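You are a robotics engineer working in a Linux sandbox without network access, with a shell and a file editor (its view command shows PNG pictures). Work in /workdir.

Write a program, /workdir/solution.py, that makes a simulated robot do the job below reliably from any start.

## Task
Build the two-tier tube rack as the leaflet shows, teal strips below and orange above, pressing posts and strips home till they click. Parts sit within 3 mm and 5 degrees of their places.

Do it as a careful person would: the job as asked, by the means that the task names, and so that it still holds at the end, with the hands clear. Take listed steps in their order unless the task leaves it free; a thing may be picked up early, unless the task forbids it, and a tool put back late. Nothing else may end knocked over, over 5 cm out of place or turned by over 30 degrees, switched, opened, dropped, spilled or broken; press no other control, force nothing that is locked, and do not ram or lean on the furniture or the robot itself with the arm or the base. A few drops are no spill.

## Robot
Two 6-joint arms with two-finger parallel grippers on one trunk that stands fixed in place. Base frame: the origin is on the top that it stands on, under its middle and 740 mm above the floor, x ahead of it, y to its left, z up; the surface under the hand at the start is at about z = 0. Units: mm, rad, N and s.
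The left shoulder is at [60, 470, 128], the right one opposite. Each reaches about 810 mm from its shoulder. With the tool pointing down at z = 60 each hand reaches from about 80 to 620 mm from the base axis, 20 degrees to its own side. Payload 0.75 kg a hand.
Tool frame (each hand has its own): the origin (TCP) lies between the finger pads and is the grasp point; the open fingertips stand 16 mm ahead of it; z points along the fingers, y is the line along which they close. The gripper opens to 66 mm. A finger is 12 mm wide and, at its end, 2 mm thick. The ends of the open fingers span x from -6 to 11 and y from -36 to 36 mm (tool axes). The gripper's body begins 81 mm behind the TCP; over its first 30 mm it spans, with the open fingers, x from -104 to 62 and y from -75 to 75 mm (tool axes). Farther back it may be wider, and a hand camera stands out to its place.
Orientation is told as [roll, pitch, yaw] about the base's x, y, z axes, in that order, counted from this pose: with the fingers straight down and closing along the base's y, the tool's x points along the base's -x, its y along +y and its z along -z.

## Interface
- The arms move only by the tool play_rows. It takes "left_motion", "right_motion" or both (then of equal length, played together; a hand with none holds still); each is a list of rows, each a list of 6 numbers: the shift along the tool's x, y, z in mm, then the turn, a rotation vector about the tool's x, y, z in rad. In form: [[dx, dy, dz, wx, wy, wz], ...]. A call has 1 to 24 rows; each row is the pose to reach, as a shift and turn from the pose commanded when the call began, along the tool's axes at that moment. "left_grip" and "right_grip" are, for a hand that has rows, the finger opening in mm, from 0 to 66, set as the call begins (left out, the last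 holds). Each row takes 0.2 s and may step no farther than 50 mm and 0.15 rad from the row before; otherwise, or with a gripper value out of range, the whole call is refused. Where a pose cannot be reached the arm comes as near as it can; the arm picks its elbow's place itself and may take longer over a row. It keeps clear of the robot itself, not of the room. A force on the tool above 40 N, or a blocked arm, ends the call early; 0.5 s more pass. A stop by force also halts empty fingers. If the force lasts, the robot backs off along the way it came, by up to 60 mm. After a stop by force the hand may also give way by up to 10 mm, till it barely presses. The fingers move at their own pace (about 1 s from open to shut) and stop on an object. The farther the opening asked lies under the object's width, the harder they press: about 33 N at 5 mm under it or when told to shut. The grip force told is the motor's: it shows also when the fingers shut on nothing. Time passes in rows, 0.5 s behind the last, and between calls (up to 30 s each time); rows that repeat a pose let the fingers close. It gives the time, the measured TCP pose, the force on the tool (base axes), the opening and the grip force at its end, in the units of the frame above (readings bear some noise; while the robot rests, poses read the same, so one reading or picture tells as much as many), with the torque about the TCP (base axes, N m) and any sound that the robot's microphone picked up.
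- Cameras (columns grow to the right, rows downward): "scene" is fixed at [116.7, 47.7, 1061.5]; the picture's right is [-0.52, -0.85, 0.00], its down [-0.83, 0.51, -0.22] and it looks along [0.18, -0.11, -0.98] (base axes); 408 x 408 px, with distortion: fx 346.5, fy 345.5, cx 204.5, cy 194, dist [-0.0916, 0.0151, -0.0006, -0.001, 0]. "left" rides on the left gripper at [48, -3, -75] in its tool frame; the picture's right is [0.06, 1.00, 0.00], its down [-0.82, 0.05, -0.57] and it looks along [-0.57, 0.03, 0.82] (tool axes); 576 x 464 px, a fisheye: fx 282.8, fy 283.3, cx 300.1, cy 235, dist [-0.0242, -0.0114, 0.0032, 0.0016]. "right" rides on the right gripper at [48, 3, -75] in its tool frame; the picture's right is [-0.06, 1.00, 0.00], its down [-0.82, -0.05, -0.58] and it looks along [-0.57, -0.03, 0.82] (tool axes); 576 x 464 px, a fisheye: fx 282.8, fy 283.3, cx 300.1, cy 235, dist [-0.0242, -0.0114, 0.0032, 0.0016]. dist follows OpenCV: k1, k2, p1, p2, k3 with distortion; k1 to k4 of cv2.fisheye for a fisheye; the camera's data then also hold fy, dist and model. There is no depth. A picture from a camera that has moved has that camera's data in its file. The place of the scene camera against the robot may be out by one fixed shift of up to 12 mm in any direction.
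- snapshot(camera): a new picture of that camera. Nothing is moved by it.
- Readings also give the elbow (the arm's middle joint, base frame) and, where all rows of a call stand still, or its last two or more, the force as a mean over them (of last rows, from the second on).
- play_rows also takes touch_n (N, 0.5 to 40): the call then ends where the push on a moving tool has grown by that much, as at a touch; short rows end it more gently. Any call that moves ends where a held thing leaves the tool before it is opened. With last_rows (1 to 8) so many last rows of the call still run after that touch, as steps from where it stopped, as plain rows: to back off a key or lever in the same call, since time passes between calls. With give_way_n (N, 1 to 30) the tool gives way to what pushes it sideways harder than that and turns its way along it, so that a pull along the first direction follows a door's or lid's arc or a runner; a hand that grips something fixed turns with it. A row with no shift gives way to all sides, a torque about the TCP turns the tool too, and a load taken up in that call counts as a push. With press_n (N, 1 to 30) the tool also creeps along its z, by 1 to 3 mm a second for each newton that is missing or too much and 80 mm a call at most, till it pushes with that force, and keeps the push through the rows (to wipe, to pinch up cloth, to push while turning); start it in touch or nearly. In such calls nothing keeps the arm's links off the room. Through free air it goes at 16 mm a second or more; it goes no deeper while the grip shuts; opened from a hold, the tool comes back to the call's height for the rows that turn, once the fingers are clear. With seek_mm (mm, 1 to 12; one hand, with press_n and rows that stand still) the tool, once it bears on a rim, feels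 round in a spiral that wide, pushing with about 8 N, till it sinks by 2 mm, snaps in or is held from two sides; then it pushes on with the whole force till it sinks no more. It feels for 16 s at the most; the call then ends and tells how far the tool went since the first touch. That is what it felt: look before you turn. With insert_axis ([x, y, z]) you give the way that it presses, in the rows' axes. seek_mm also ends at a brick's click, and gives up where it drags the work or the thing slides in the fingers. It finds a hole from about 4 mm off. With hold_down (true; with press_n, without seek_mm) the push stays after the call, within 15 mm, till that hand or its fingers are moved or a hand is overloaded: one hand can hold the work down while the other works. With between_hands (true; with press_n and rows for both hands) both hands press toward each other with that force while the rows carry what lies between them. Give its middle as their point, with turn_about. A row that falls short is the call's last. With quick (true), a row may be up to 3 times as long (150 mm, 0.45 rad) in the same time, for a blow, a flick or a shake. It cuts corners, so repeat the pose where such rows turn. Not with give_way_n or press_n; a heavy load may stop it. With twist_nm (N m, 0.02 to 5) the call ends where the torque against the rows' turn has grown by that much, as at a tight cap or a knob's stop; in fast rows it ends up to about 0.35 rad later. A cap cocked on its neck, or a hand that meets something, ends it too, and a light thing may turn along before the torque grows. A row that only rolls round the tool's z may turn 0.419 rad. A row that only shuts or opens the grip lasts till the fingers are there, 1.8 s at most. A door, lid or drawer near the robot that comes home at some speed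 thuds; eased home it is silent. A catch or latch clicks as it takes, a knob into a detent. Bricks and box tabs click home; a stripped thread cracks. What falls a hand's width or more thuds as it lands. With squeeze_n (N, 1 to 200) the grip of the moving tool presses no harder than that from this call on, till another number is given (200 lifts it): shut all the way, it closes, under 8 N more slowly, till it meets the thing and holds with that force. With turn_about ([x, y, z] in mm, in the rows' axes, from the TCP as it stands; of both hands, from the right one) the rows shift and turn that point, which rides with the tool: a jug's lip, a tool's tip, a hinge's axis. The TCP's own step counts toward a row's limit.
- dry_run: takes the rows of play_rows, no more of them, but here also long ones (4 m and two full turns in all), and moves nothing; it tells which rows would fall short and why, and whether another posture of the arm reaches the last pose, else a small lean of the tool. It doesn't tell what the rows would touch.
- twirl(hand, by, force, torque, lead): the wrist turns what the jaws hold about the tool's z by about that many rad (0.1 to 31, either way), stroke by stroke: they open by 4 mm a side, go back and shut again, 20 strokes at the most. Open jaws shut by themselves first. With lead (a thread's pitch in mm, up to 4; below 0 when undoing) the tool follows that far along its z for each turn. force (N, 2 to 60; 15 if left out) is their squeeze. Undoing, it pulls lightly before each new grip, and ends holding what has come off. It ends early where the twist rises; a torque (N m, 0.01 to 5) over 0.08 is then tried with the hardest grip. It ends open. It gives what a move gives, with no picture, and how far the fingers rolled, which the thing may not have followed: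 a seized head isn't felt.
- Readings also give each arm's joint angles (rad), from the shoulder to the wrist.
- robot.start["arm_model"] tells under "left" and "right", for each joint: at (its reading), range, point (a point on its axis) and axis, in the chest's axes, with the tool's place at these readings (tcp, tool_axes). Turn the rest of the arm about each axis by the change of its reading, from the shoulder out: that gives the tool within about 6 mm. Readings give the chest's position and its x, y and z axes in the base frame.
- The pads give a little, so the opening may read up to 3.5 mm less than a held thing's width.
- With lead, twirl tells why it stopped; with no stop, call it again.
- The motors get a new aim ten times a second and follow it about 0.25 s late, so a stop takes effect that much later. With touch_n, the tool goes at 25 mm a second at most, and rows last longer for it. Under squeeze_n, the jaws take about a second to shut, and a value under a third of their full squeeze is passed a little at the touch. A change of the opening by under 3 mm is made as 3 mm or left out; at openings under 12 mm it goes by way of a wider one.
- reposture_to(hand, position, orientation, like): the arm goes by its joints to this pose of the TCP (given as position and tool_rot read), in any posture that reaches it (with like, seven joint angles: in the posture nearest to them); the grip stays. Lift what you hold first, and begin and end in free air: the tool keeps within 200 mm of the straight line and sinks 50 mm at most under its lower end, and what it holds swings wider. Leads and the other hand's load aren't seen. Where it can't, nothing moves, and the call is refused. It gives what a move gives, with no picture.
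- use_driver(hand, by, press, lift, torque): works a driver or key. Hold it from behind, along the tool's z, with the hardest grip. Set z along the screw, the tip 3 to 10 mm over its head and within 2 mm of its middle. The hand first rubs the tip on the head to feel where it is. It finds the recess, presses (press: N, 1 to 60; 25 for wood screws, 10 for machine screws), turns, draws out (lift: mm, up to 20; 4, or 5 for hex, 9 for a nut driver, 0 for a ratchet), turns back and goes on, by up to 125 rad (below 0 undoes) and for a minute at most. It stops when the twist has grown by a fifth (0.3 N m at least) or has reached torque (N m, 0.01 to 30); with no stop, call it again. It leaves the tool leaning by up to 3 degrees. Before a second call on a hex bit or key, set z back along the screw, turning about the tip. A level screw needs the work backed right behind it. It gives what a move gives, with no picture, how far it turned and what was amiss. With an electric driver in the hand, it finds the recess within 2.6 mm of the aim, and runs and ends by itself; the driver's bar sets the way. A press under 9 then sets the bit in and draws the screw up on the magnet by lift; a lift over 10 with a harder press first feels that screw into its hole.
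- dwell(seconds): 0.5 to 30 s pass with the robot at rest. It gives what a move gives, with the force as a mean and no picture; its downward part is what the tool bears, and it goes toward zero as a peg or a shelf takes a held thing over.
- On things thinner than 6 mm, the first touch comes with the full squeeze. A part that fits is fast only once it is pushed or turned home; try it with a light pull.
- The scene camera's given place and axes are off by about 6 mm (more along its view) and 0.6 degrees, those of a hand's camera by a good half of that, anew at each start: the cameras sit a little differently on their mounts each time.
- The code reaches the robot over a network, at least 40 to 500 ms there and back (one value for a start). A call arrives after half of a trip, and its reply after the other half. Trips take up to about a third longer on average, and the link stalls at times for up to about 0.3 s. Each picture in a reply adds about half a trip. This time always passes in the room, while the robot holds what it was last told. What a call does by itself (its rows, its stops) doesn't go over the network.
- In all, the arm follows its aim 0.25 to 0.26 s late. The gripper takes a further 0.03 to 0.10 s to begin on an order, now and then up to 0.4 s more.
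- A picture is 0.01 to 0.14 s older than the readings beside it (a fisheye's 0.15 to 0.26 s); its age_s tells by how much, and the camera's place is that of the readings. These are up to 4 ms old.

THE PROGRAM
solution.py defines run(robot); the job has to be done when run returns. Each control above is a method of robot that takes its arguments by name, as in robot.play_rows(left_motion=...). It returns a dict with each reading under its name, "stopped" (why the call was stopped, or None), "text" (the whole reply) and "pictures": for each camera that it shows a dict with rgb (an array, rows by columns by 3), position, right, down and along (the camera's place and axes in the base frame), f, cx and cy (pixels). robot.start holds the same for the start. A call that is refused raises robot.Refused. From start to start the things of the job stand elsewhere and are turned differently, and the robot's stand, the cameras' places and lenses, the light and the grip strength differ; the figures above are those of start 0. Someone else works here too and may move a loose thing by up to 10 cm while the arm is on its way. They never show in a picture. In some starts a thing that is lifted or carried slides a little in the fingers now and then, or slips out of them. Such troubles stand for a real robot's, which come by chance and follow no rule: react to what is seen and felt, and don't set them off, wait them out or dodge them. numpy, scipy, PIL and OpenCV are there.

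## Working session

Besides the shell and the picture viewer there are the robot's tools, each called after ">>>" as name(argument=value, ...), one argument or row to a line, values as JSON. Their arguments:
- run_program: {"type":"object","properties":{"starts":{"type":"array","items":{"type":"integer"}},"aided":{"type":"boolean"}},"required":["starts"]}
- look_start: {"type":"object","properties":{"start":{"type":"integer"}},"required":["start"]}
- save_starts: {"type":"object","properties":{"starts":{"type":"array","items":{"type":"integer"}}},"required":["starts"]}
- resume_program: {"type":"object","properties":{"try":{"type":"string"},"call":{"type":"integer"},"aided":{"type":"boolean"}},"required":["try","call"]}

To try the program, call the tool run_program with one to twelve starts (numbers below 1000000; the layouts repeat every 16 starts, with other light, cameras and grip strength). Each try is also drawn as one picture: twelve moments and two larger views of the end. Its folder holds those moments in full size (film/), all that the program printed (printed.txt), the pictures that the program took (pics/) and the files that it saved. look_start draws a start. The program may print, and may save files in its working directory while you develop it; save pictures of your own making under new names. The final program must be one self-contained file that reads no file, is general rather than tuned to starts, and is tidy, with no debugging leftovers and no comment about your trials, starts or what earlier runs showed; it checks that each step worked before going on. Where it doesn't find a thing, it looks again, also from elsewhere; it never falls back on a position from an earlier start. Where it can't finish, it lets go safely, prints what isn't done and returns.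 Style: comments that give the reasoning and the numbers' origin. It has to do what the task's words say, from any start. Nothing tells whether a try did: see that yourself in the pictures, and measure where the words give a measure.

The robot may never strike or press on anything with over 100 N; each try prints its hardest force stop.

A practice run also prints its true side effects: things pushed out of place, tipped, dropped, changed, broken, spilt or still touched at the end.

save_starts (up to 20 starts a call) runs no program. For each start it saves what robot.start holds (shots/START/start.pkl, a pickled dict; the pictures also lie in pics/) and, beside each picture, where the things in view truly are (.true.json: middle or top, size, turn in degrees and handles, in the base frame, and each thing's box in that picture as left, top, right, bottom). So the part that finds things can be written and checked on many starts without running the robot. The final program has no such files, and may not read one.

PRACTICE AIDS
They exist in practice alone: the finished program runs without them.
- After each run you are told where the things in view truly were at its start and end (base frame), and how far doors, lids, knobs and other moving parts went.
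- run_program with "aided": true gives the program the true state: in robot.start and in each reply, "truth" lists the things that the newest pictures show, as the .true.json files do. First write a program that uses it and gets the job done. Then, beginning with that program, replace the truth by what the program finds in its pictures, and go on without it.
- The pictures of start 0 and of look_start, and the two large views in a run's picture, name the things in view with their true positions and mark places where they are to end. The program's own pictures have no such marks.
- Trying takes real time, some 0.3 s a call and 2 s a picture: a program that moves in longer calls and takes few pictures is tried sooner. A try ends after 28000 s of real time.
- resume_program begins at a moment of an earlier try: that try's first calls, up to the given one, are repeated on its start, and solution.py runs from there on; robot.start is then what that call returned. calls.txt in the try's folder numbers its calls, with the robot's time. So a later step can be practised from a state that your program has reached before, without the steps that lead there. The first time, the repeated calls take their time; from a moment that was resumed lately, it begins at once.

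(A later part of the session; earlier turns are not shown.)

```bash
cd /workdir; for s in 80 81 82 83 84 85; do echo "== $s"; grep -E "DROP|SETBACK|#STOP|FAILED|CRASH|rests|carrying|tipping" runs/024_start$s/debug.txt | grep -v "has slipped out" | cut -c1-90 | awk '{k=$2" "$3" "$4" "$5" "$6" "$7" "$8; if(k==p){n++; next} if(n)print "   (+"n")"; n=0; p=k; print}' | head -36; done
```

```text
== 80
57 DROP tube [397.  19. 147.] rack [-17.  31. 147.]
155 DROP tube [381. -21. 106.] rack [-31. -10. 106.]
221 SETBACK a tube does not go in
   (+1)
305 DROP tube [171.  82.  38.] rack [-249.   76.   38.]
371 SETBACK a tube does not go in
415 SETBACK a tube is not in its pockets
470 SETBACK a tube does not go in
495 SETBACK the fingers did not get down beside the part
511 SETBACK the ends of a tube do not show
540 DROP tube [421.  11.  90.] rack [ 6. 24. 90.]
561 SETBACK the fingers did not get down beside the part
634 SETBACK a tube does not go in
   (+8)
1181 DROP tube [334.   7. 130.] rack [-78.  21. 130.]
1240 SETBACK a tube does not go in
1240 FAILED a tube could not be put in (a tube does not go in)
== 81
95 DROP tube [201. 140.  97.] rack [122. 203.  97.]
241 DROP teal strip [ 473. -224.   30.] rack [-230.  -81.   30.]
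290     rests 0 [6376 3709 3842 5695 5368] [ 470.9 -223.2   -0.2]
300 DROP teal strip [432. -94. 162.] rack [-102.  -37.  162.]
312     rests 90 [-6685 -4593 -4597 -5336 -6816] [432.8 158.4   0.9]
312 SETBACK a teal strip is no longer where it was
322     rests 0 [6134 3876 3887 5627 5642] [462.6 -86.8  -0. ]
325 SETBACK a teal strip is no longer where it was
335     rests -90 [-1535 -1478  -412 -1178 -1869] [410.8 116.1   0.3]
335 SETBACK a teal strip is no longer where it was
345     rests -128 [4454 3638 4037 3734 4635] [446.8 -81.1   0.1]
345     tipping 16.3
345     carrying 15.5
364     rests 0 [3642 2706 2403 3413 3488] [201.8 -25.    1.5]
429 DROP post [ 392. -434.  127.] rack [-444.  -10.  127.]
438 SETBACK a post is no longer where it was
   (+3)
477 DROP post [ 417. -126.  129.] rack [-134.  -22.  129.]
492 DROP post [ 290. -500.  109.] rack [-513.   89.  109.]
502 SETBACK a post is no longer where it was
   (+7)
660   #STOP stopped in row 1 (right hand): the held thing left the tool; the commanded pos
660 SETBACK stopped in row 1 (right hand): the held thing left the tool; the commanded pos
709 SETBACK a post is no longer where it was
   (+4)
744 FAILED a post could not be put in (a post is no longer where it was)
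== 82
305 DROP post [ 324. -415.  106.] rack [-424.   73.  106.]
634 DROP rail [404. 116. 242.] rack [108.  14. 242.]
666     rests 0 [-3637 -3255 -3893 -3989 -3829 -4109] [440.4  95.    0. ]
666 SETBACK a rail is no longer where it was
729     rests 0 [-4255 -4253 -4749 -4860 -4681 -4641] [438.1 -55.5   0. ]
729 SETBACK a rail is no longer where it was
744     rests 0 [-10922 -10853 -11527 -11805 -11741 -11668] [266.8   1.7   0. ]
744 SETBACK a rail is no longer where it was
826     rests 0 [-5878 -5916 -6716 -6780 -6649 -6570] [517.1 -19.8   0. ]
826 SETBACK a rail is no longer where it was
840     rests 0 [-1299 -1214 -1677 -1828 -1850 -1850] [ 490.6 -100.4    0. ]
840 SETBACK a rail is no longer where it was
854     rests 0 [-4946 -4988 -6264 -6279 -6275 -6128] [344.1 -93.8   0. ]
854 SETBACK a rail is no longer where it was
873     rests -90 [561 342 326 583 574 757] [450.3 -85.9   0. ]
873 SETBACK a rail is no longer where it was
887     rests 0 [-5417 -5250 -5864 -6097 -5863 -5899] [550.1 -92.6   0. ]
887 SETBACK a rail is no longer where it was
945     rests 0 [-5804 -5915 -7242 -7092 -6968 -6773] [344.7 -89.1   0. ]
945 SETBACK a rail is no longer where it was
996     rests 0 [-7361 -7307 -8468 -8564 -8176 -8105] [350.1 -94.8   0. ]
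996 SETBACK a rail is no longer where it was
1006     rests -90 [-603 -734 -962 -773 -674 -576] [501.6 -82.7   0. ]
1006 SETBACK a rail is no longer where it was
1017     rests 0 [-5882 -5822 -6486 -6556 -6564 -6653] [378.4 -70.5   0. ]
1017 SETBACK a rail is no longer where it was
1033     rests -90 [404 226  91 278 436 569] [463.3 -96.2   0. ]
1033 SETBACK a rail is no longer where it was
1096     rests 90 [-3799 -4031 -3660 -3900 -4451 -4131] [489.2 -69.6   0. ]
1096 SETBACK a rail is no longer where it was
1116     rests 0 [-6486 -6812 -7961 -7740 -7855 -7477] [342.5 -87.8   0. ]
1116 SETBACK a rail is no longer where it was
1130     rests 0 [-2358 -2453 -2824 -2717 -2558 -2694] [516.7 -78.4   0. ]
1130 SETBACK a rail is no longer where it was
1153     rests 0 [-6802 -7014 -7563 -7363 -7857 -7550] [ 324.3 -109.5    0. ]
1153 SETBACK a rail is no longer where it was
== 83
415 DROP post [ 393. -117.  185.] rack [-126.    6.  185.]
== 84
143 DROP tube [129. 249.  29.] rack [277. 233.  29.]
223 DROP teal strip [369. 117.  56.] rack [134.  -1.  56.]
306     rests 0 [6345 4064 4145 5520 5433] [367.3 131.2  -0.2]
405 DROP post [297.  31. 170.] rack [ 52.  74. 170.]
425 DROP post [ 398. -156.  188.] rack [-140.  -19.  188.]
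528 SETBACK a post is no longer where it was
   (+18)
681 FAILED a post could not be put in (a post is no longer where it was)
== 85
273 DROP post [ 310. -186.  121.] rack [201. -57. 121.]
363 SETBACK a post is no longer where it was
614 SETBACK a post does not go in
639 SETBACK the fingers did not get down beside the part
   (+1)
670 SETBACK a post is no longer where it was
   (+5)
726 SETBACK the fingers did not get down beside the part
   (+7)
876 SETBACK the hand has no room to take a post
885 SETBACK the fingers did not get down beside the part
   (+1)
905 FAILED a post could not be put in (the fingers did not get down beside the part)
```

```bash
cd /workdir; awk '$1>=505 && $1<=552' runs/024_start84/debug.txt | cut -c1-200; echo; awk '$1>=429 && $1<=462' runs/024_start81/debug.txt | cut -c1-200; cat dev/pic.py
```

```text
505     rack 296 0.85 0.81 [ 0.1 -0.4  0.1]
505     load  (32, 0.72, 29, array([-0.2,  0. ,  0.8, -0. , -1.2,  0. ])) (32, 0.72, 29, array([-0.7,  0. ,  0.7, -0. , -1.3,  0. ]))
506     over [-0.  0.  0.] [-0.7 -0.6 26.3]
507         sink 2.8 2.9 -1.0
508         sink 1.7 2.9 0.8
509         sink 3.1 2.9 0.3
510         sink 3.2 2.9 0.0
511         sink 3.1 2.9 -0.1
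512         sink 2.8 2.9 -1.4
513         sink 3.0 2.9 -1.4
514         sink 3.6 2.9 -0.8
515         sink 1.8 2.9 0.0
516         sink 0.5 2.9 3.3
516       down [4.4 1.1 0.9] [-4.3  9.   3.3]
517       press 8 [-1.1  4.1  1. ] [-0.3  1.6  8.9] False
518       press 12 [-0.7  4.1  0.6] [-1.5  4.6 11.9] False
519       press 16 [-0.9  4.4 -0.2] [-1.8  3.8 15.9] True
520       eased [-5.7  9.6 -0.9] True 11.2
522 post [-2.] right [ 297.  -137.9   71. ] cost 3.0 seat [-105.   87.   71.] grasp [ 1.   0.  -0.2] [-51.3   0.    4.5]
526       edges 27 0.37
526     refit 0 [3.  2.  0.2] [ 300.  -135.9   71.2] [57.3  0. ]
528       edges 25 0.08
528     refit 0 [ 2.3 -0.1 -0.6] [ 302.3 -136.    70.6] [57.3  0. ]
528 SETBACK a post is no longer where it was
533   candidate post 1.12 0.49 [294. -23.  71.]
533   candidate post 1.07 0.33 [332. -45.  71.]
533   candidate post 1.02 0.23 [329. -81.  71.]
533   candidate post 1.02 0.38 [ 386. -125.   71.]
533   candidate post 1.01 0.29 [350. -98.  71.]
533   candidate post 1.0 0.27 [330. -97.  71.]
533   candidate post 0.98 0.38 [329. -15.  71.]
533   candidate post 0.89 0.35 [349.  -9.  71.]
533   candidate post 0.88 0.5 [381. -13.  71.]
533   candidate post 0.86 0.26 [382. -73.  71.]
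533   candidate post 0.86 0.38 [363. -21.  71.]
533   candidate post 0.86 0.33 [364. -46.  71.]
533   candidate post 0.86 0.14 [269.  13.  71.]
533   candidate post 0.84 0.42 [269. 177.  71.]
533   candidate post 0.83 0.33 [ 418. -153.   71.]
533   candidate post 0.82 0.2 [271. 126.  71.]
533   candidate post 0.8 0.5 [390.  58.  71.]
533   candidate post 0.78 0.42 [395.  98.  71.]
533   candidate post 0.77 0.17 [240. 115.  71.]
533   candidate post 0.77 0.35 [279. 162.  71.]
533   candidate post 0.76 0.42 [ 299. -154.   71.]
533   candidate post 0.76 0.22 [387. -99.  71.]
533   candidate post 0.74 0.35 [359. 125.  71.]
533   candidate post 0.73 0.2 [ 267. -177.   71.]
533   candidate post 0.73 0.41 [ 380. -136.    6.]
533   candidate post 0.73 0.22 [ 264. -130.   71.]
533   candidate post 0.73 0.2 [297. -98.  71.]
533   candidate post 0.72 0.19 [473. -58.  71.]
533   candidate post 0.71 0.24 [ 265. -195.   71.]
533   candidate post 0.7 0.38 [352.  87.  71.]
533   candidate post 0.68 0.29 [236.  88.  71.]
533   candidate post 0.67 0.23 [295. -53.  71.]
533   candidate post 0.67 0.23 [362. 143.  71.]
533   candidate post 0.66 0.23 [360. 163.  71.]
533   candidate post 0.65 0.29 [ 243. -269.   71.]
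533   candidate post 0.65 0.38 [ 305. -339.   71.]
533   candidate post 0.61 0.2 [ 295. -223.   71.]
533   candidate post 0.6 0.42 [ 274. -335.   71.]
533   candidate post 0.57 0.38 [299. 135.   9.]
533   candidate post 0.57 0.38 [515. -65.  71.]
533   candidate post 0.55 0.44 [514. -91.  71.]
533   candidate post 0.55 0.38 [540. -83.  71.]
533   candidate post 0.53 0.25 [ 253. -235.   71.]
533   candidate post 0.52 0.54 [ 337. -342.   71.]
533   candidate post 0.47 0.36 [ 527. -113.   21.]
533 post [-5.] right [294.2 -22.9  71. ] cost 0.0 seat [-105.   87.   71.] grasp [ 1.   0.  -0.2] [-51.3   0.    4.5]
536       edges 25 0.08
536     refit 0 [ 3.2  1.5 -0. ] [297.4 -21.4  71. ] [57.3  0. ]
536 SETBACK a post is no longer where it was
541   candidate post 1.12 0.41 [306.  11.  71.]
541   candidate post 1.03 0.31 [ 384. -100.   71.]
541   candidate post 1.02 0.43 [347. -68.  71.]
541   candidate post 1.02 0.44 [325.  13.  71.]
541   candidate post 1.0 0.39 [328. -63.  71.]
541   candidate post 0.99 0.4 [273. 124.  71.]
541   candidate post 0.99 0.47 [344.  12.  71.]
541   candidate post 0.97 0.4 [326. -35.  71.]
541   candidate post 0.96 0.42 [298. 186.  71.]
541   candidate post 0.89 0.31 [279. 148.  71.]
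541   candidate post 0.88 0.37 [345. -26.  71.]
541   candidate post 0.81 0.33 [343. 169.  71.]
541   candidate post 0.81 0.25 [267. 164.  71.]
541   candidate post 0.8 0.33 [ 297. -124.   71.]
541   candidate post 0.79 0.38 [247. 103.  71.]
541   candidate post 0.79 0.23 [260. 204.  71.]
541   candidate post 0.79 0.42 [ 415. -120.   71.]
541   candidate post 0.78 0.2 [264.  33.  71.]
541   candidate post 0.78 0.54 [324.  74.  71.]
541   candidate post 0.78 0.25 [383. -36.  71.]
541   candidate post 0.78 0.31 [ 434. -124.   71.]
541   candidate post 0.77 0.23 [287. 218.  71.]
541   candidate post 0.76 0.29 [ 260. -103.   71.]
541   candidate post 0.74 0.4 [ 238. -238.   71.]
541   candidate post 0.74 0.15 [291. -59.  71.]
541   candidate post 0.73 0.48 [494. 144.  13.]
541   candidate post 0.73 0.25 [271. 224.  71.]
541   candidate post 0.73 0.29 [541. -59.  71.]
541   candidate post 0.71 0.17 [363.  37.  71.]
541   candidate post 0.71 0.18 [398.  15.  71.]
541   candidate post 0.71 0.23 [518. 122.   9.]
541   candidate post 0.7 0.21 [290. -44.  71.]
541   candidate post 0.69 0.25 [380.  13.  71.]
541   candidate post 0.69 0.24 [ 260. -149.   71.]
541   candidate post 0.67 0.33 [ 339. -338.   71.]
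541   candidate post 0.67 0.35 [252. 130.  71.]
541   candidate post 0.67 0.62 [ 299. -311.   71.]
541   candidate post 0.67 0.29 [ 501. -122.   16.]
541   candidate post 0.64 0.27 [ 258. -170.   71.]
541   candidate post 0.63 0.31 [226. 110.  71.]
541   candidate post 0.62 0.56 [540.  -7.  71.]
541   candidate post 0.6 0.17 [306. 136.  71.]
541   candidate post 0.6 0.14 [236. 140.  71.]
541   candidate post 0.59 0.56 [480. -43.  71.]
541   candidate post 0.58 0.5 [ 269. -308.   71.]
541   candidate post 0.57 0.38 [ 247. -200.   71.]
541   candidate post 0.56 0.38 [510. -43.  71.]
541   candidate post 0.5 0.62 [107. -51.  71.]
541   candidate post 0.49 0.58 [ 260. -247.   71.]
541   candidate post 0.48 0.46 [ 331. -314.   71.]
541   candidate post 0.47 0.54 [ 361. -316.   71.]
541 post [-5.] right [305.7  11.4  71. ] cost 0.0 seat [-105.   87.   71.] grasp [ 1.   0.  -0.2] [-51.3   0.    4.5]
543       edges 25 0.08
543     refit 0 [-2.2 -0.1  0.1] [303.5  11.3  71.1] [57.3  0. ]
543 SETBACK a post is no longer where it was
549   candidate post 1.08 0.4 [294. -40.  71.]
549   candidate post 1.03 0.4 [376.  77.  71.]
549   candidate post 1.03 0.35 [326.   4.  71.]
549   candidate post 1.01 0.33 [342.  53.  71.]
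549   candidate post 1.0 0.43 [262. -72.  71.]
549   candidate post 0.95 0.39 [324.  46.  71.]
549   candidate post 0.93 0.42 [291. -63.  71.]
549   candidate post 0.91 0.37 [327. -34.  71.]
549   candidate post 0.87 0.38 [345.   6.  71.]
549   candidate post 0.86 0.4 [346. -27.  71.]
549   candidate post 0.85 0.67 [309. 300.  71.]
549   candidate post 0.84 0.42 [260. 178.  71.]
549   candidate post 0.82 0.28 [238. 169.  71.]
549   candidate post 0.8 0.36 [520.  99.   5.]
549   candidate post 0.79 0.42 [353. 238.  71.]
549   candidate post 0.79 0.4 [382. -26.  71.]
549   candidate post 0.79 0.46 [293. 248.  71.]
549   candidate post 0.77 0.5 [282. 220.  71.]
549   candidate post 0.76 0.27 [404. 103.  71.]
549   candidate post 0.76 0.35 [332. -57.  71.]
549   candidate post 0.76 0.27 [535.  56.  71.]
549   candidate post 0.76 0.46 [268. 201.  71.]
549   candidate post 0.76 0.29 [313. -58.  71.]
549   candidate post 0.75 0.25 [261. 232.  71.]
549   candidate post 0.72 0.42 [356. 253.  71.]
549   candidate post 0.72 0.49 [469.  -8.  71.]
549   candidate post 0.71 0.42 [248. 207.  71.]
549   candidate post 0.71 0.35 [510.  12.  71.]
549   candidate post 0.7 0.53 [400. 102.   6.]
549   candidate post 0.7 0.29 [362.  -9.  71.]
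549   candidate post 0.7 0.27 [406. -26.  71.]
549   candidate post 0.69 0.24 [288.  49.  71.]
549   candidate post 0.68 0.54 [273. 256.  71.]
549   candidate post 0.67 0.18 [247. 137.  71.]
549   candidate post 0.67 0.14 [290.  22.  71.]
549   candidate post 0.66 0.27 [535.   5.  71.]
549   candidate post 0.66 0.38 [65. 31. 71.]
549   candidate post 0.65 0.5 [556.  34.  71.]
549   candidate post 0.64 0.24 [ 241. -199.   71.]
549   candidate post 0.64 0.12 [230. 150.  71.]
549   candidate post 0.62 0.67 [108.  22.  71.]
549   candidate post 0.62 0.5 [107.  57.  71.]
549   candidate post 0.58 0.4 [ 249. -165.   71.]
549   candidate post 0.53 0.23 [ 225. -200.   71.]
549   candidate post 0.53 0.31 [ 201. -194.   71.]
549   candidate post 0.52 0.31 [508. -20.  71.]
549   candidate post 0.5 0.25 [507.  61.  71.]
549   candidate post 0.47 0.21 [-29. -58.  16.]
549   candidate post 0.45 0.43 [ 338. -116.   13.]
549 post [1.1] left [308.6 300.4  71. ] cost 1.1 seat [-105.   87.   71.] grasp [ 0.8  0.  -0.6] [-48.4   0.    7. ]
551       edges 26 0.23
551     refit 0 [-7.4 -1.   0.1] [301.2 299.4  71.2] [57.3  0. ]
551 SETBACK a post is no longer where it was

429 DROP post [ 392. -434.  127.] rack [-444.  -10.  127.]
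431 SETBACK the part has slipped out of the fingers
436   candidate post 1.12 0.4 [ 387. -426.   71.]
436   candidate post 1.02 0.35 [ 375. -370.   71.]
436   candidate post 0.92 0.27 [ 366. -316.   71.]
436   candidate post 0.9 0.22 [ 399. -463.   71.]
436   candidate post 0.86 0.21 [ 369. -303.   71.]
436   candidate post 0.86 0.42 [ 418. -202.   71.]
436   candidate post 0.85 0.28 [ 356. -438.   71.]
436   candidate post 0.83 0.24 [ 338. -378.   71.]
436   candidate post 0.79 0.67 [ 507. -354.   71.]
436   candidate post 0.79 0.42 [ 378. -188.   71.]
436   candidate post 0.78 0.5 [ 363. -259.   71.]
436   candidate post 0.78 0.68 [ 334. -386.    9.]
436   candidate post 0.77 0.38 [ 526. -365.   71.]
436   candidate post 0.77 0.56 [ 396. -199.   71.]
436   candidate post 0.74 0.27 [ 333. -237.   71.]
436   candidate post 0.73 0.27 [ 316. -379.   71.]
436   candidate post 0.7 0.16 [ 396. -489.   71.]
436   candidate post 0.7 0.27 [ 371. -477.   71.]
436   candidate post 0.7 0.31 [ 333. -421.   71.]
436   candidate post 0.69 0.62 [ 544. -353.   71.]
436   candidate post 0.69 0.46 [ 397. -174.   71.]
436   candidate post 0.68 0.29 [ 488. -364.   71.]
436   candidate post 0.66 0.22 [ 345. -512.   71.]
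436   candidate post 0.63 0.31 [ 459. -326.   71.]
436   candidate post 0.63 0.16 [ 376. -500.   71.]
436   candidate post 0.62 0.16 [ 333. -518.   71.]
436   candidate post 0.62 0.28 [ 572. -279.   13.]
436   candidate post 0.61 0.35 [ 493. -315.   71.]
436   candidate post 0.58 0.38 [ 445. -230.   71.]
436   candidate post 0.57 0.31 [ 512. -316.   71.]
436   candidate post 0.57 0.31 [ 474. -315.   71.]
436   candidate post 0.52 0.31 [ 228. -465.   71.]
436   candidate post 0.51 0.67 [ 365. -112.   10.]
436 post [0. 0. 0.] right [ 386.5 -425.7   70.9] cost 1.1 seat [105.  87.  71.] grasp [ 0.8  0.  -0.6] [-48.4   0.    7. ]
438       edges 25 0.24
438     refit 0 [2.1 5.4 0.5] [ 388.7 -420.3   71.4] [57.3  0. ]
438 SETBACK a post is no longer where it was
444   candidate post 1.18 0.33 [ 381. -413.   71.]
444   candidate post 1.14 0.35 [ 371. -323.   71.]
444   candidate post 1.14 0.49 [ 373. -369.   71.]
444   candidate post 1.03 0.33 [ 368. -296.   71.]
444   candidate post 1.03 0.31 [ 373. -348.   71.]
444   candidate post 0.94 0.27 [ 395. -459.   71.]
444   candidate post 0.82 0.32 [ 357. -431.   71.]
444   candidate post 0.81 0.24 [ 343. -505.   71.]
444   candidate post 0.8 0.46 [ 372. -178.   71.]
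444   candidate post 0.78 0.42 [ 392. -347.   71.]
444   candidate post 0.78 0.69 [ 335. -386.    8.]
444   candidate post 0.78 0.46 [ 391. -182.   71.]
444   candidate post 0.76 0.46 [ 520. -359.   71.]
444   candidate post 0.75 0.2 [ 389. -484.   71.]
444   candidate post 0.75 0.29 [ 389. -315.   71.]
444   candidate post 0.73 0.2 [ 365. -472.   71.]
444   candidate post 0.72 0.3 [ 483. -363.   71.]
444   candidate post 0.72 0.28 [ 387. -275.   71.]
444   candidate post 0.71 0.33 [ 394. -367.   71.]
444   candidate post 0.7 0.33 [ 328. -417.   71.]
444   candidate post 0.63 0.48 [ 410. -195.   71.]
444   candidate post 0.62 0.28 [ 319. -373.   71.]
444   candidate post 0.6 0.33 [ 295. -375.   71.]
444   candidate post 0.59 0.33 [ 440. -226.   71.]
444   candidate post 0.58 0.35 [ 531. -309.   71.]
444   candidate post 0.58 0.31 [ 512. -309.   71.]
444   candidate post 0.57 0.24 [ 459. -320.   71.]
444   candidate post 0.55 0.27 [ 493. -308.   71.]
444   candidate post 0.54 0.27 [ 475. -309.   71.]
444   candidate post 0.54 0.56 [ 410. -174.   71.]
444   candidate post 0.5 0.33 [ 550. -308.   71.]
444   candidate post 0.49 0.38 [ 572. -282.   13.]
444   candidate post 0.47 0.23 [ 222. -460.   71.]
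444   candidate post 0.46 0.12 [ 216. -418.   71.]
444 post [0. 0. 0.] right [ 373.  -369.5   71. ] cost 1.1 seat [105.  87.  71.] grasp [ 0.8  0.  -0.6] [-48.4   0.    7. ]
446       edges 25 0.28
446     refit 0 [ 2.7  0.7 -0.1] [ 375.6 -368.8   71. ] [57.3  0. ]
446 SETBACK a post is no longer where it was
452   candidate post 1.18 0.4 [ 380. -401.   71.]
452   candidate post 1.15 0.37 [ 369. -353.   71.]
452   candidate post 1.07 0.37 [ 365. -329.   71.]
452   candidate post 1.06 0.32 [ 366. -278.   71.]
452   candidate post 1.04 0.44 [ 366. -301.   71.]
452   candidate post 0.93 0.24 [ 390. -441.   71.]
452   candidate post 0.93 0.37 [ 389. -176.   71.]
452   candidate post 0.88 0.39 [ 406. -171.   71.]
452   candidate post 0.86 0.33 [ 361. -235.   71.]
452   candidate post 0.83 0.58 [ 389. -137.   71.]
452   candidate post 0.8 0.19 [ 348. -215.   71.]
452   candidate post 0.79 0.4 [ 326. -258.   71.]
452   candidate post 0.79 0.54 [ 370. -143.   71.]
452   candidate post 0.78 0.64 [ 335. -386.    9.]
452   candidate post 0.77 0.46 [ 350. -162.   71.]
452   candidate post 0.77 0.68 [ 497. -332.   71.]
452   candidate post 0.76 0.38 [ 464. -343.   71.]
452   candidate post 0.73 0.2 [ 360. -453.   71.]
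452   candidate post 0.72 0.29 [ 350. -411.   71.]
452   candidate post 0.72 0.54 [ 408. -126.   71.]
452   candidate post 0.72 0.27 [ 382. -257.   71.]
452   candidate post 0.7 0.35 [ 384. -296.   71.]
452   candidate post 0.67 0.18 [ 364. -475.   71.]
452   candidate post 0.67 0.4 [ 559. -595.    9.]
452   candidate post 0.66 0.24 [ 336. -352.   71.]
452   candidate post 0.66 0.14 [ 384. -467.   71.]
452   candidate post 0.64 0.29 [ 430. -222.   71.]
452   candidate post 0.64 0.37 [ 387. -327.   71.]
452   candidate post 0.62 0.39 [ 659. -595.   11.]
452   candidate post 0.61 0.33 [ 286. -302.   71.]
452   candidate post 0.58 0.31 [ 489. -292.   71.]
452   candidate post 0.58 0.27 [ 470. -292.   71.]
452   candidate post 0.56 0.22 [ 314. -348.   71.]
452   candidate post 0.55 0.58 [ 404. -111.    8.]
452   candidate post 0.55 0.31 [ 293. -349.   71.]
452 post [0. 0. 0.] right [ 379.6 -401.4   71. ] cost 1.1 seat [105.  87.  71.] grasp [ 0.8  0.  -0.6] [-48.4   0.    7. ]
454       edges 25 0.2
454     refit 0 [ 1.6  2.7 -0. ] [ 381.2 -398.7   71. ] [57.3  0. ]
454 SETBACK a post is no longer where it was
460   candidate post 1.09 0.43 [ 369. -310.   71.]
460   candidate post 1.09 0.33 [ 373. -359.   71.]
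460   candidate post 1.05 0.22 [ 369. -326.   71.]
460   candidate post 0.99 0.46 [ 370. -264.   71.]
460   candidate post 0.93 0.31 [ 393. -401.   71.]
460   candidate post 0.86 0.27 [ 388. -449.   71.]
460   candidate post 0.84 0.31 [ 359. -419.   71.]
460   candidate post 0.83 0.16 [ 357. -462.   71.]
460   candidate post 0.81 0.29 [ 389. -313.   71.]
460   candidate post 0.79 0.24 [ 320. -499.   71.]
460   candidate post 0.75 0.28 [ 305. -307.   71.]
460   candidate post 0.73 0.61 [ 341. -387.   14.]
460   candidate post 0.71 0.29 [ 331. -405.   71.]
460   candidate post 0.7 0.33 [ 561. -352.   71.]
460   candidate post 0.7 0.46 [ 283. -310.   71.]
460   candidate post 0.7 0.28 [ 342. -359.   71.]
460   candidate post 0.69 0.23 [ 532. -349.   71.]
460   candidate post 0.69 0.14 [ 382. -473.   71.]
460   candidate post 0.67 0.12 [ 407. -229.   71.]
460   candidate post 0.64 0.38 [ 432. -214.   71.]
460   candidate post 0.64 0.15 [ 461. -351.   71.]
460   candidate post 0.62 0.26 [ 323. -359.   71.]
460   candidate post 0.61 0.4 [ 476. -348.   71.]
460   candidate post 0.6 0.18 [ 362. -483.   71.]
460   candidate post 0.55 0.23 [ 477. -298.   71.]
460   candidate post 0.53 0.31 [ 534. -298.   71.]
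460   candidate post 0.52 0.29 [ 496. -298.   71.]
460   candidate post 0.52 0.42 [ 283. -289.   71.]
460   candidate post 0.52 0.18 [ 517. -298.   71.]
460   candidate post 0.47 0.35 [ 553. -298.   71.]
460 post [0. 0. 0.] right [ 368.6 -309.7   71.1] cost 1.1 seat [105.  87.  71.] grasp [ 0.8  0.  -0.6] [-48.4   0.    7. ]
462       edges 26 0.23
462     refit 0 [ 9.1 -5.2 -0.2] [ 377.7 -314.9   70.9] [57.3  0. ]
462 SETBACK a post is no longer where it was
# pic.py RUN call... : montage of the logged snapshots
import pickle,sys,cv2,numpy as np,argparse
a=argparse.ArgumentParser(); a.add_argument('run'); a.add_argument('calls',type=int,nargs='+'); a.add_argument('-s',type=float,default=1.0); a.add_argument('-c',type=int,default=3); a=a.parse_args()
f=open(f'/workdir/runs/{a.run}/log.pkl','rb'); ims=[]
for i in range(max(a.calls)+1):
    n,kw,r=pickle.load(f)
    if i in a.calls:
        for k,v in (r.get('pictures') or {}).items():
            if n=='snapshot':
                im=cv2.resize(cv2.imdecode(v['rgb'],1)[...,::-1],None,fx=a.s,fy=a.s,interpolation=cv2.INTER_CUBIC); cv2.putText(im,str(i),(5,20),0,0.7,(0,255,255),2); ims.append(im)
while len(ims)%a.c: ims.append(0*ims[0])
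cv2.imwrite('/workdir/pics/m.png',np.vstack([np.hstack(ims[i:i+a.c]) for i in range(0,len(ims),a.c)]))
```

```bash
cd /workdir; cat > dev/snaps.py <<'EOF'
# snaps.py RUN a b : the call numbers of snapshots
import pickle,sys
f=open(f'/workdir/runs/{sys.argv[1]}/log.pkl','rb'); o=[]
for i in range(int(sys.argv[3])+1):
    n,kw,r=pickle.load(f)
    if i>=int(sys.argv[2]) and n=='snapshot': o.append(i)
print(*o)
EOF
python3 dev/snaps.py 024_start80 57 68; python3 dev/snaps.py 024_start80 155 166; python3 dev/snaps.py 024_start82 634 646;python3 dev/snaps.py 024_start84 405 440; python3 dev/snaps.py 024_start81 300 310; awk '$1>=57 && $1<=70' runs/024_start80/debug.txt | cut -c1-100 | head -20
python3 dev/pic.py 024_start80 $(python3 dev/snaps.py 024_start80 57 66) $(python3 dev/snaps.py 024_start80 155 164) -c 2; cp pics/m.png pics/m1.png;  python3 dev/pic.py 024_start82 $(python3 dev/snaps.py 024_start82 634 643) -c 2; cp pics/m.png pics/m2.png; python3 dev/pic.py 024_start84 $(python3 dev/snaps.py 024_start84 425 434) -c 2;  python3 -c "
import cv2,numpy as np
cv2.imwrite('/workdir/pics/m.png',np.vstack([cv2.imread('/workdir/pics/m2.png')[:464],cv2.imread('/workdir/pics/m.png')[:464]]))"
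```

```text
62 64 66 68
160 162 164 166
640 642 644 646
411 413 416 419 431 433 435 437
305 307 310
57 DROP tube [397.  19. 147.] rack [-17.  31. 147.]
59 SETBACK the part has slipped out of the fingers
64   candidate tube 0.7 0.48 [294. -11.  10.]
64   candidate tube 0.62 0.43 [508. -25.  12.]
64   candidate tube 0.48 0.29 [307. 116.   2.]
64   candidate tube 0.47 0.57 [ 343. -366.   10.]
64       rod 3 3 [0. 0. 0.]
64       rod 3 3 [0. 0. 0.]
64 tube [0.5 1.4 1.3 0.5 0.7 1.3 0.7 0.5 0.7 7.9] left [165.9 137.6   6.8] cost 0.5 seat [ 0.  56.  
66       rod 4 4 [ 0. -0.  0.  0.]
66       rod 4 4 [ 0. -0.  0.  0.]
66     refit 0.97 [-1.9  0.2  0.7] [164.  137.9   7.5] [0.3 0. ]
68       rod 4 4 [ 0.  -0.   0.  -0.5]
68     refit 0.94 [ 0.2  0.2 -0.6] [164.2 138.1   6.8] [-0.2  0. ]
70       rod 3 3 [ 0. -0.  0.]
70     refit 0.97 [0. 0. 0.] [164.2 138.1   6.8] [-0.2  0. ]
```

View /workdir/pics/m1.png

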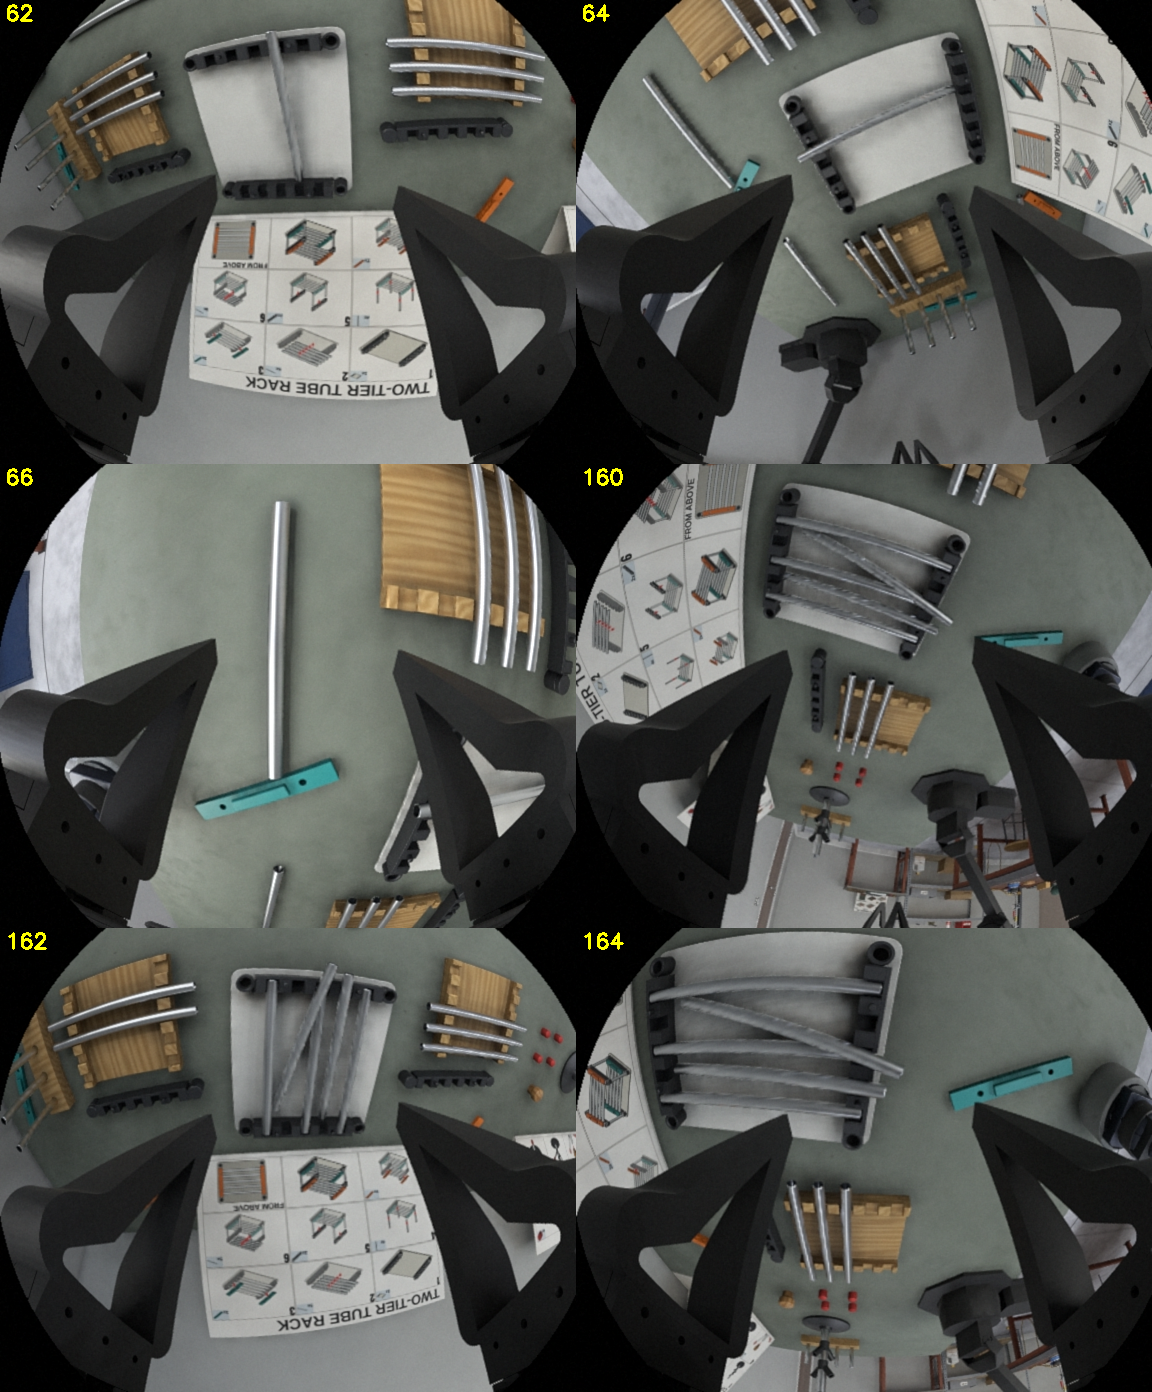

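View /workdir/pics/m.png

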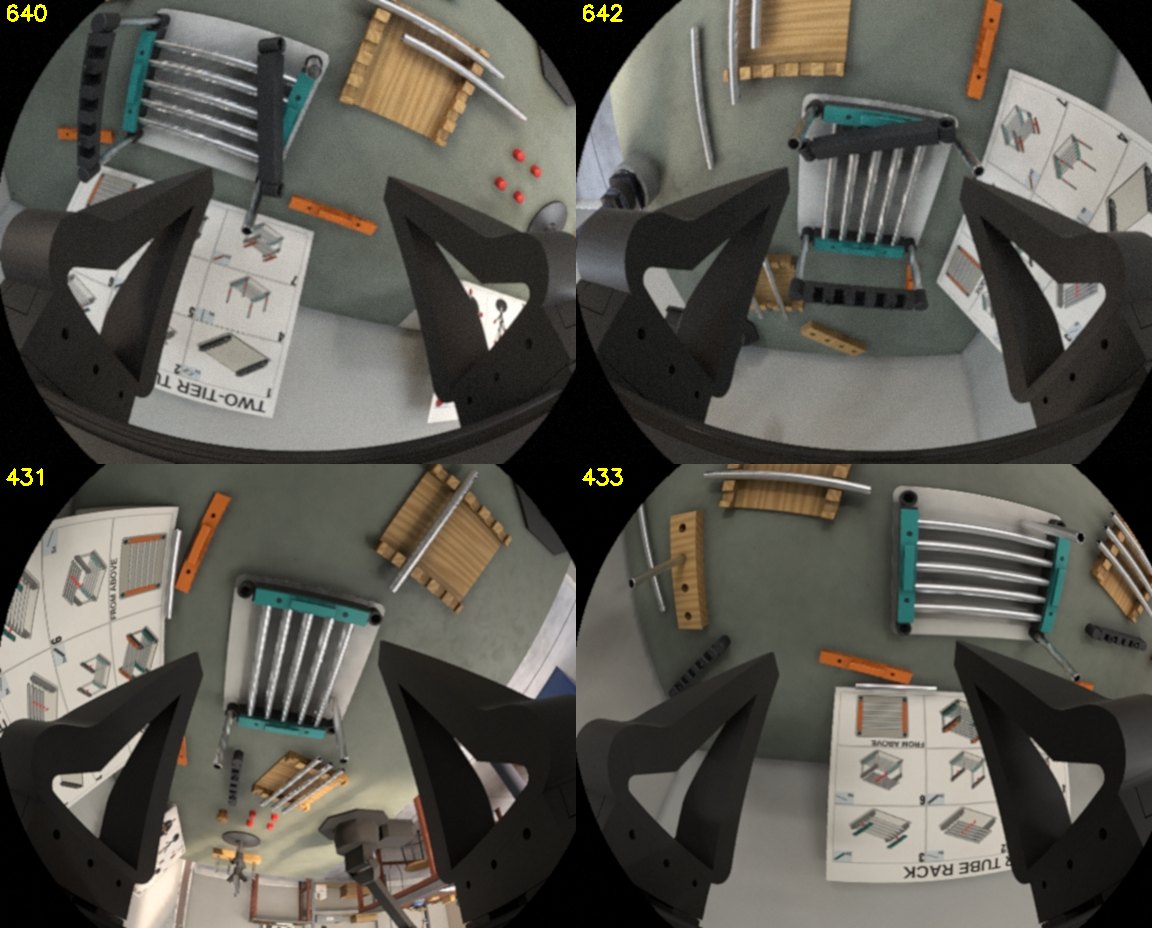

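```bash
cd /workdir; ls runs/024_start80/film | head -20; cat src/a_vis.py | sed -n 1,120p; python3 - <<'EOF'
import cv2,numpy as np,glob
o=[]
for s in (80,84):
    f=sorted(glob.glob(f'/workdir/runs/024_start{s}/film/*scene*'))or sorted(glob.glob(f'/workdir/runs/024_start{s}/film/*'))
    ims=[cv2.imread(x) for x in f]; print([i.shape for i in ims][:2])
    o.append(np.hstack([cv2.resize(ims[k][60:300,80:360],None,fx=1.6,fy=1.6,interpolation=cv2.INTER_CUBIC) for k in (0,2,11)]))
cv2.imwrite('/workdir/pics/m.png',np.vstack(o))
EOF
```

```text
00_0s.png
01_51s.png
02_118s.png
03_194s.png
04_310s.png
05_428s.png
06_652s.png
07_852s.png
08_1050s.png
09_1297s.png
10_1519s.png
11_1798s.png
from itertools import product

import cv2
import numpy as np
from scipy.optimize import linear_sum_assignment
from scipy.spatial.transform import Rotation


# ---------------------------------------------------------------- poses

def pose(position=(0, 0, 0), rotation=None):
    T = np.eye(4)
    T[:3, 3] = position
    if rotation is not None:
        T[:3, :3] = rotation
    return T


def rot_x(a):
    return np.array([[1, 0, 0], [0, np.cos(a), -np.sin(a)], [0, np.sin(a), np.cos(a)]])


def rot_y(a):
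    return np.array([[np.cos(a), 0, np.sin(a)], [0, 1, 0], [-np.sin(a), 0, np.cos(a)]])


def rot_z(a):
    return np.array([[np.cos(a), -np.sin(a), 0], [np.sin(a), np.cos(a), 0], [0, 0, 1]])


def rot_vec(w):
    return cv2.Rodrigues(np.asarray(w, float))[0]


def inverse(T):
    return pose(-T[:3, :3].T @ T[:3, 3], T[:3, :3].T)


def apply(T, points):
    """Points of T's frame in the outer one; with a stack of poses, for each of them."""
    shift = T[..., None, :3, 3] if T.ndim > 2 else T[:3, 3]
    return np.asarray(points, float) @ np.swapaxes(T[..., :3, :3], -1, -2) + shift


def shifted(T, by):
    T = T.copy()
    T[..., :3, 3] += by
    return T


def nudged(T, step):
    """T shifted by step[:3] and turned by step[3:], both along its own axes."""
    return T @ pose(step[:3], rot_vec(step[3:]))


def step_to(A, B):
    """The step with nudged(A, step) == B."""
    D = inverse(A) @ B
    return np.r_[D[:3, 3], Rotation.from_matrix(D[:3, :3]).as_rotvec()]


def unit(v):
    v = np.asarray(v, float)
    return v / np.maximum(np.linalg.norm(v, axis=-1, keepdims=True), 1e-9)


def grid_of(*axes):
    return np.stack(np.meshgrid(*axes), -1).reshape(-1, len(axes))


def spread(*sigmas):
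    return np.diag(np.square(np.array(sigmas, float)))


# ---------------------------------------------------------------- pictures

class Picture:
    """One camera picture with its lens; `place` is the camera's pose (x right, y down, z along)."""

    def __init__(self, data):
        self.rgb = np.asarray(data["rgb"], np.uint8)
        self.smooth = cv2.GaussianBlur(self.rgb.astype(np.float32), (0, 0), 0.6)
        self.height, self.width = self.rgb.shape[:2]
        self.focal = np.array([data["f"], data.get("fy", data["f"])])
        self.centre = np.array([data["cx"], data["cy"]])
        self.dist = np.asarray(data["dist"], float)
        self.fisheye = data["model"] == "fisheye"
        u, _, vt = np.linalg.svd(np.column_stack([data["right"], data["down"], data["along"]]))
        self.place = pose(data["position"], u @ vt)

    def pixels(self, points):
        """Pixels of points given in the camera's axes (OpenCV's two lens models)."""
        x, y, z = points[..., 0], points[..., 1], points[..., 2]
        k = self.dist
        if self.fisheye:
            r = np.maximum(np.hypot(x, y), 1e-9)
            t = np.minimum(np.arctan2(r, z), 1.5)
            t2 = t * t
            s = t * (1 + t2 * (k[0] + t2 * (k[1] + t2 * (k[2] + t2 * k[3])))) / r
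            return np.stack([x * s, y * s], -1) * self.focal + self.centre
        z = np.maximum(z, 1.0)
        x, y = x / z, y / z
        r2 = np.minimum(x * x + y * y, 2.0)
        s = 1 + r2 * (k[0] + r2 * (k[1] + r2 * k[4]))
        return np.stack([x * s + 2 * k[2] * x * y + k[3] * (r2 + 2 * x * x),
                         y * s + 2 * k[3] * x * y + k[2] * (r2 + 2 * y * y)], -1) * self.focal + self.centre

    def inside(self, uv, margin=3):
        ok = ((uv[..., 0] > margin) & (uv[..., 0] < self.width - 1 - margin)
              & (uv[..., 1] > margin) & (uv[..., 1] < self.height - 1 - margin))
        if self.fisheye:
            ok &= np.linalg.norm(uv - self.centre, axis=-1) < 292 - margin
        return ok

    def colours(self, uv, image=None):
        uv = np.asarray(uv, np.float32)
        flat = uv.reshape(-1, uv.shape[-2], 2)
        got = cv2.remap(self.smooth if image is None else image, flat, None, cv2.INTER_LINEAR,
                        borderMode=cv2.BORDER_REPLICATE)
        return got.reshape(uv.shape[:-1] + got.shape[2:])
[(400, 640, 3), (400, 640, 3)]
[(400, 640, 3), (400, 640, 3)]
```

View /workdir/pics/m.png

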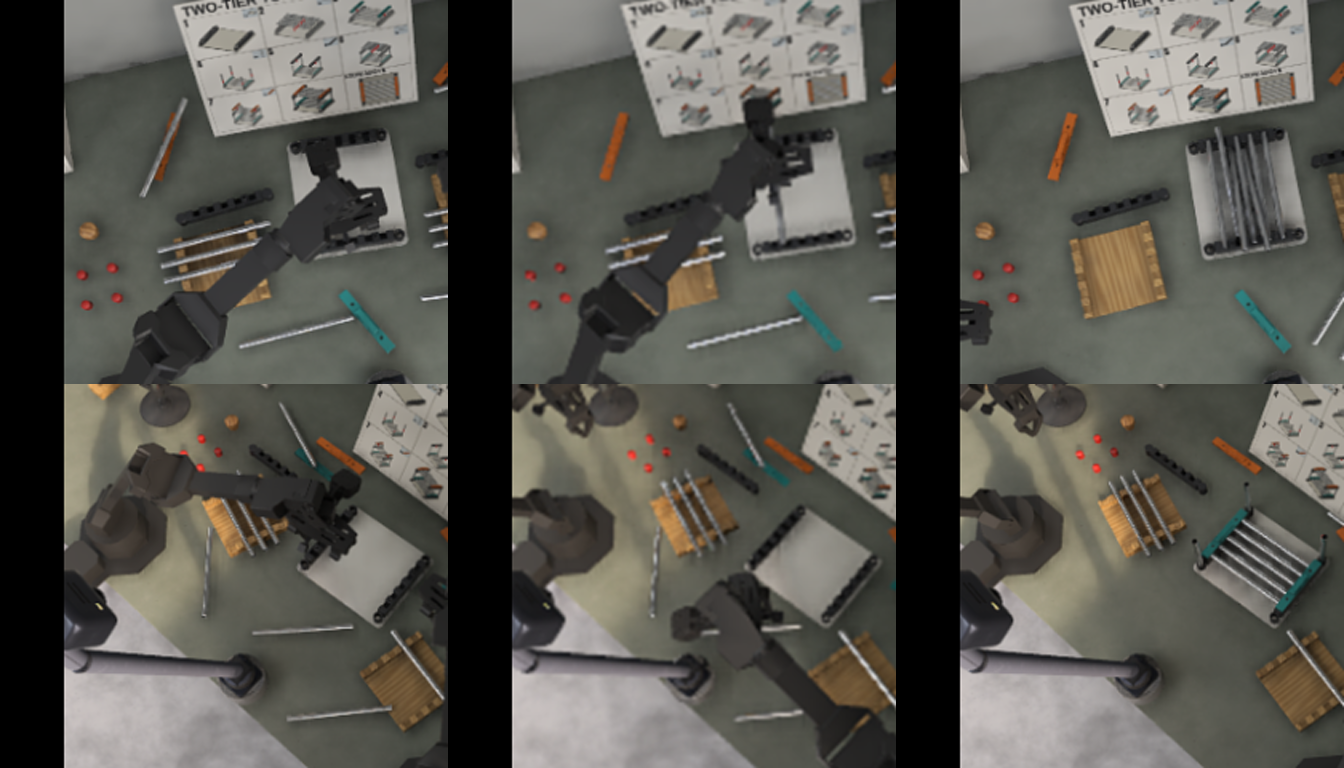

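```bash
cd /workdir; for r in 018 019 022; do cat runs/${r}_*/debug.txt | grep SETBACK | cut -d' ' -f3-12 | cut -c1-60 | sort | uniq -c | sort -rn | head -12; echo; done; awk '$1>=555 && $1<=640' runs/024_start85/debug.txt | grep -v "candidate\|sink\|  rack " | cut -c1-150 | head -30
```

```text
     14 a orange strip is no longer where it was
     10 a orange strip does not go in
      3 stopped in row 14 (right hand): the force on the
      3 a tube is not in its seat
      2 stopped in row 13 (right hand): the force on the
      2 a tube is no longer where it was
      2 a rail is no longer where it was
      1 the fingers did not get down beside the part
      1 the fingers did not close on the part
      1 stopped in row 4 (right hand): the held thing left
      1 stopped in row 19 (right hand): the force on the
      1 stopped in row 17 (right hand): the force on the

     14 a post is no longer where it was
     12 a tube does not go in
     11 the fingers did not close on the part
      5 the fingers did not get down beside the part
      4 a tube is no longer where it was
      2 stopped in row 3 (left hand): the held thing left
      1 stopped in row 6 (left hand): the held thing left
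      1 stopped in row 5 (left hand): the held thing left
      1 stopped in row 4 (left hand): the held thing left
      1 stopped in row 1 (right hand): the force on the
      1 stopped in row 1 (left hand): the force on the
      1 a tube is not in its pockets

     14 a tube does not go in
     13 the fingers did not get down beside the part
      7 a post does not go in
      6 a rail is no longer where it was
      6 a post is no longer where it was
      5 stopped in row 3 (right hand): the force on the
      4 a tube is not in its pockets
      3 stopped in row 4 (right hand): the force on the
      3 stopped in row 2 (right hand): the force on the
      2 the fingers did not close on the part
      1 stopped in row 6 (left hand): the held thing left
      1 stopped in row 14 (right hand): the force on the

559     over [ 2.2 -1.4  0. ] [ 2.8 -1.3 25.5]
561       down [ 4.  -1.4 19.9] [-4.3 -8.4  1.8]
564     load  (43, 0.63, 30, array([-0.4,  0. ,  1.9,  0. , -1.5,  0. ])) (43, 0.63, 31, array([-0.4,  0. ,  2. , -0. , -1.6,  0. ]))
569     over [-0.8  2.8  0. ] [-1.3  3.2 20.2]
571       down [-1.1  4.9 20.2] [ -6.  -10.3   0.4]
574     load  (42, 0.62, 26, array([ 0.1,  0. , -0.3,  0. , -0. ,  0. ])) (48, 0.46, 23, array([-0.5, -0. ,  3.1,  0. , -2.7, -0. ]))
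577     over [-1.5 -2.8  0. ] [-2.7 -2.3 26.1]
580       down [-2.1 -1.2 19.7] [ -5.6 -13.3   2.1]
583     load  (43, 0.53, 24, array([-0. , -0. ,  0.1,  0. , -0.1, -0. ])) (37, 0.73, 25, array([ 0.4,  0. , -4.6,  0. ,  3.8,  0. ]))
586     over [3.2 1.2 0. ] [ 1.9  1.9 25.7]
588       down [ 2.5  3.6 19.8] [0.2 0.7 4.2]
591     load  (45, 0.47, 23, array([-0.1, -0. ,  0.4,  0. , -0.3,  0. ])) (45, 0.49, 24, array([-0.4,  0. ,  2. ,  0. , -1.6,  0. ]))
592     over [-3.4  1.4  0. ] [-4.8  1.8 24.3]
594       down [-5.4  2.2 19.3] [ -7.7 -15.2   2.3]
597     load  (46, 0.54, 24, array([-0.2, -0. ,  0.5,  0. , -0.5, -0. ])) (44, 0.55, 23, array([-0.1,  0. , -0.9,  0. ,  0.6,  0. ]))
602     over [ 1.7 -3.5  0. ] [-0.8 -2.3 26.8]
605       down [ 0.8 -1.2 19.8] [ -6.  -14.6   1.8]
608     load  (47, 0.45, 23, array([-0.1,  0. ,  0.5,  0. , -0.4,  0. ])) (39, 0.69, 22, array([ 0.5,  0. , -4.2, -0. ,  3.4,  0. ]))
610     over [1.2 3.9 0. ] [ 0.   3.9 24.4]
612       down [ 0.3  5.2 20.2] [ -6.3 -13.4   2.2]
614 SETBACK a post does not go in
617     load  (49, 0.41, 21, array([ 0. , -0. ,  0.1,  0. , -0.4, -0. ])) (41, 0.51, 22, array([ 0.7,  0. , -5.1,  0. ,  3.6,  0. ]))
624 post [0.  5.5] left [164.5  -0.5  12.9] cost 5.5 seat [-105.   87.   71.] grasp [ 0.6  0.  -0.8] [-46.4   0.    7.6]
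629       rod 4 4 [ 0.  -0.   0.  -0.5]
629       rod 4 4 [ 0.  -0.   0.  -0.5]
629     refit 0.92 [-1.1 -0.1 -4.5] [163.5  -0.7   8.4] [-1.3  0. ]
631       rod 4 4 [ 0. -0.  0.  0.]
631     refit 0.89 [-0.3  0.2  0.8] [163.2  -0.4   9.1] [-1.7 -0. ]
633       rod 4 4 [ 0.  -0.   0.   0.5]
633     refit 0.89 [ 0.1  0.2 -2.7] [163.3  -0.3   6.4] [0.4 0. ]
```

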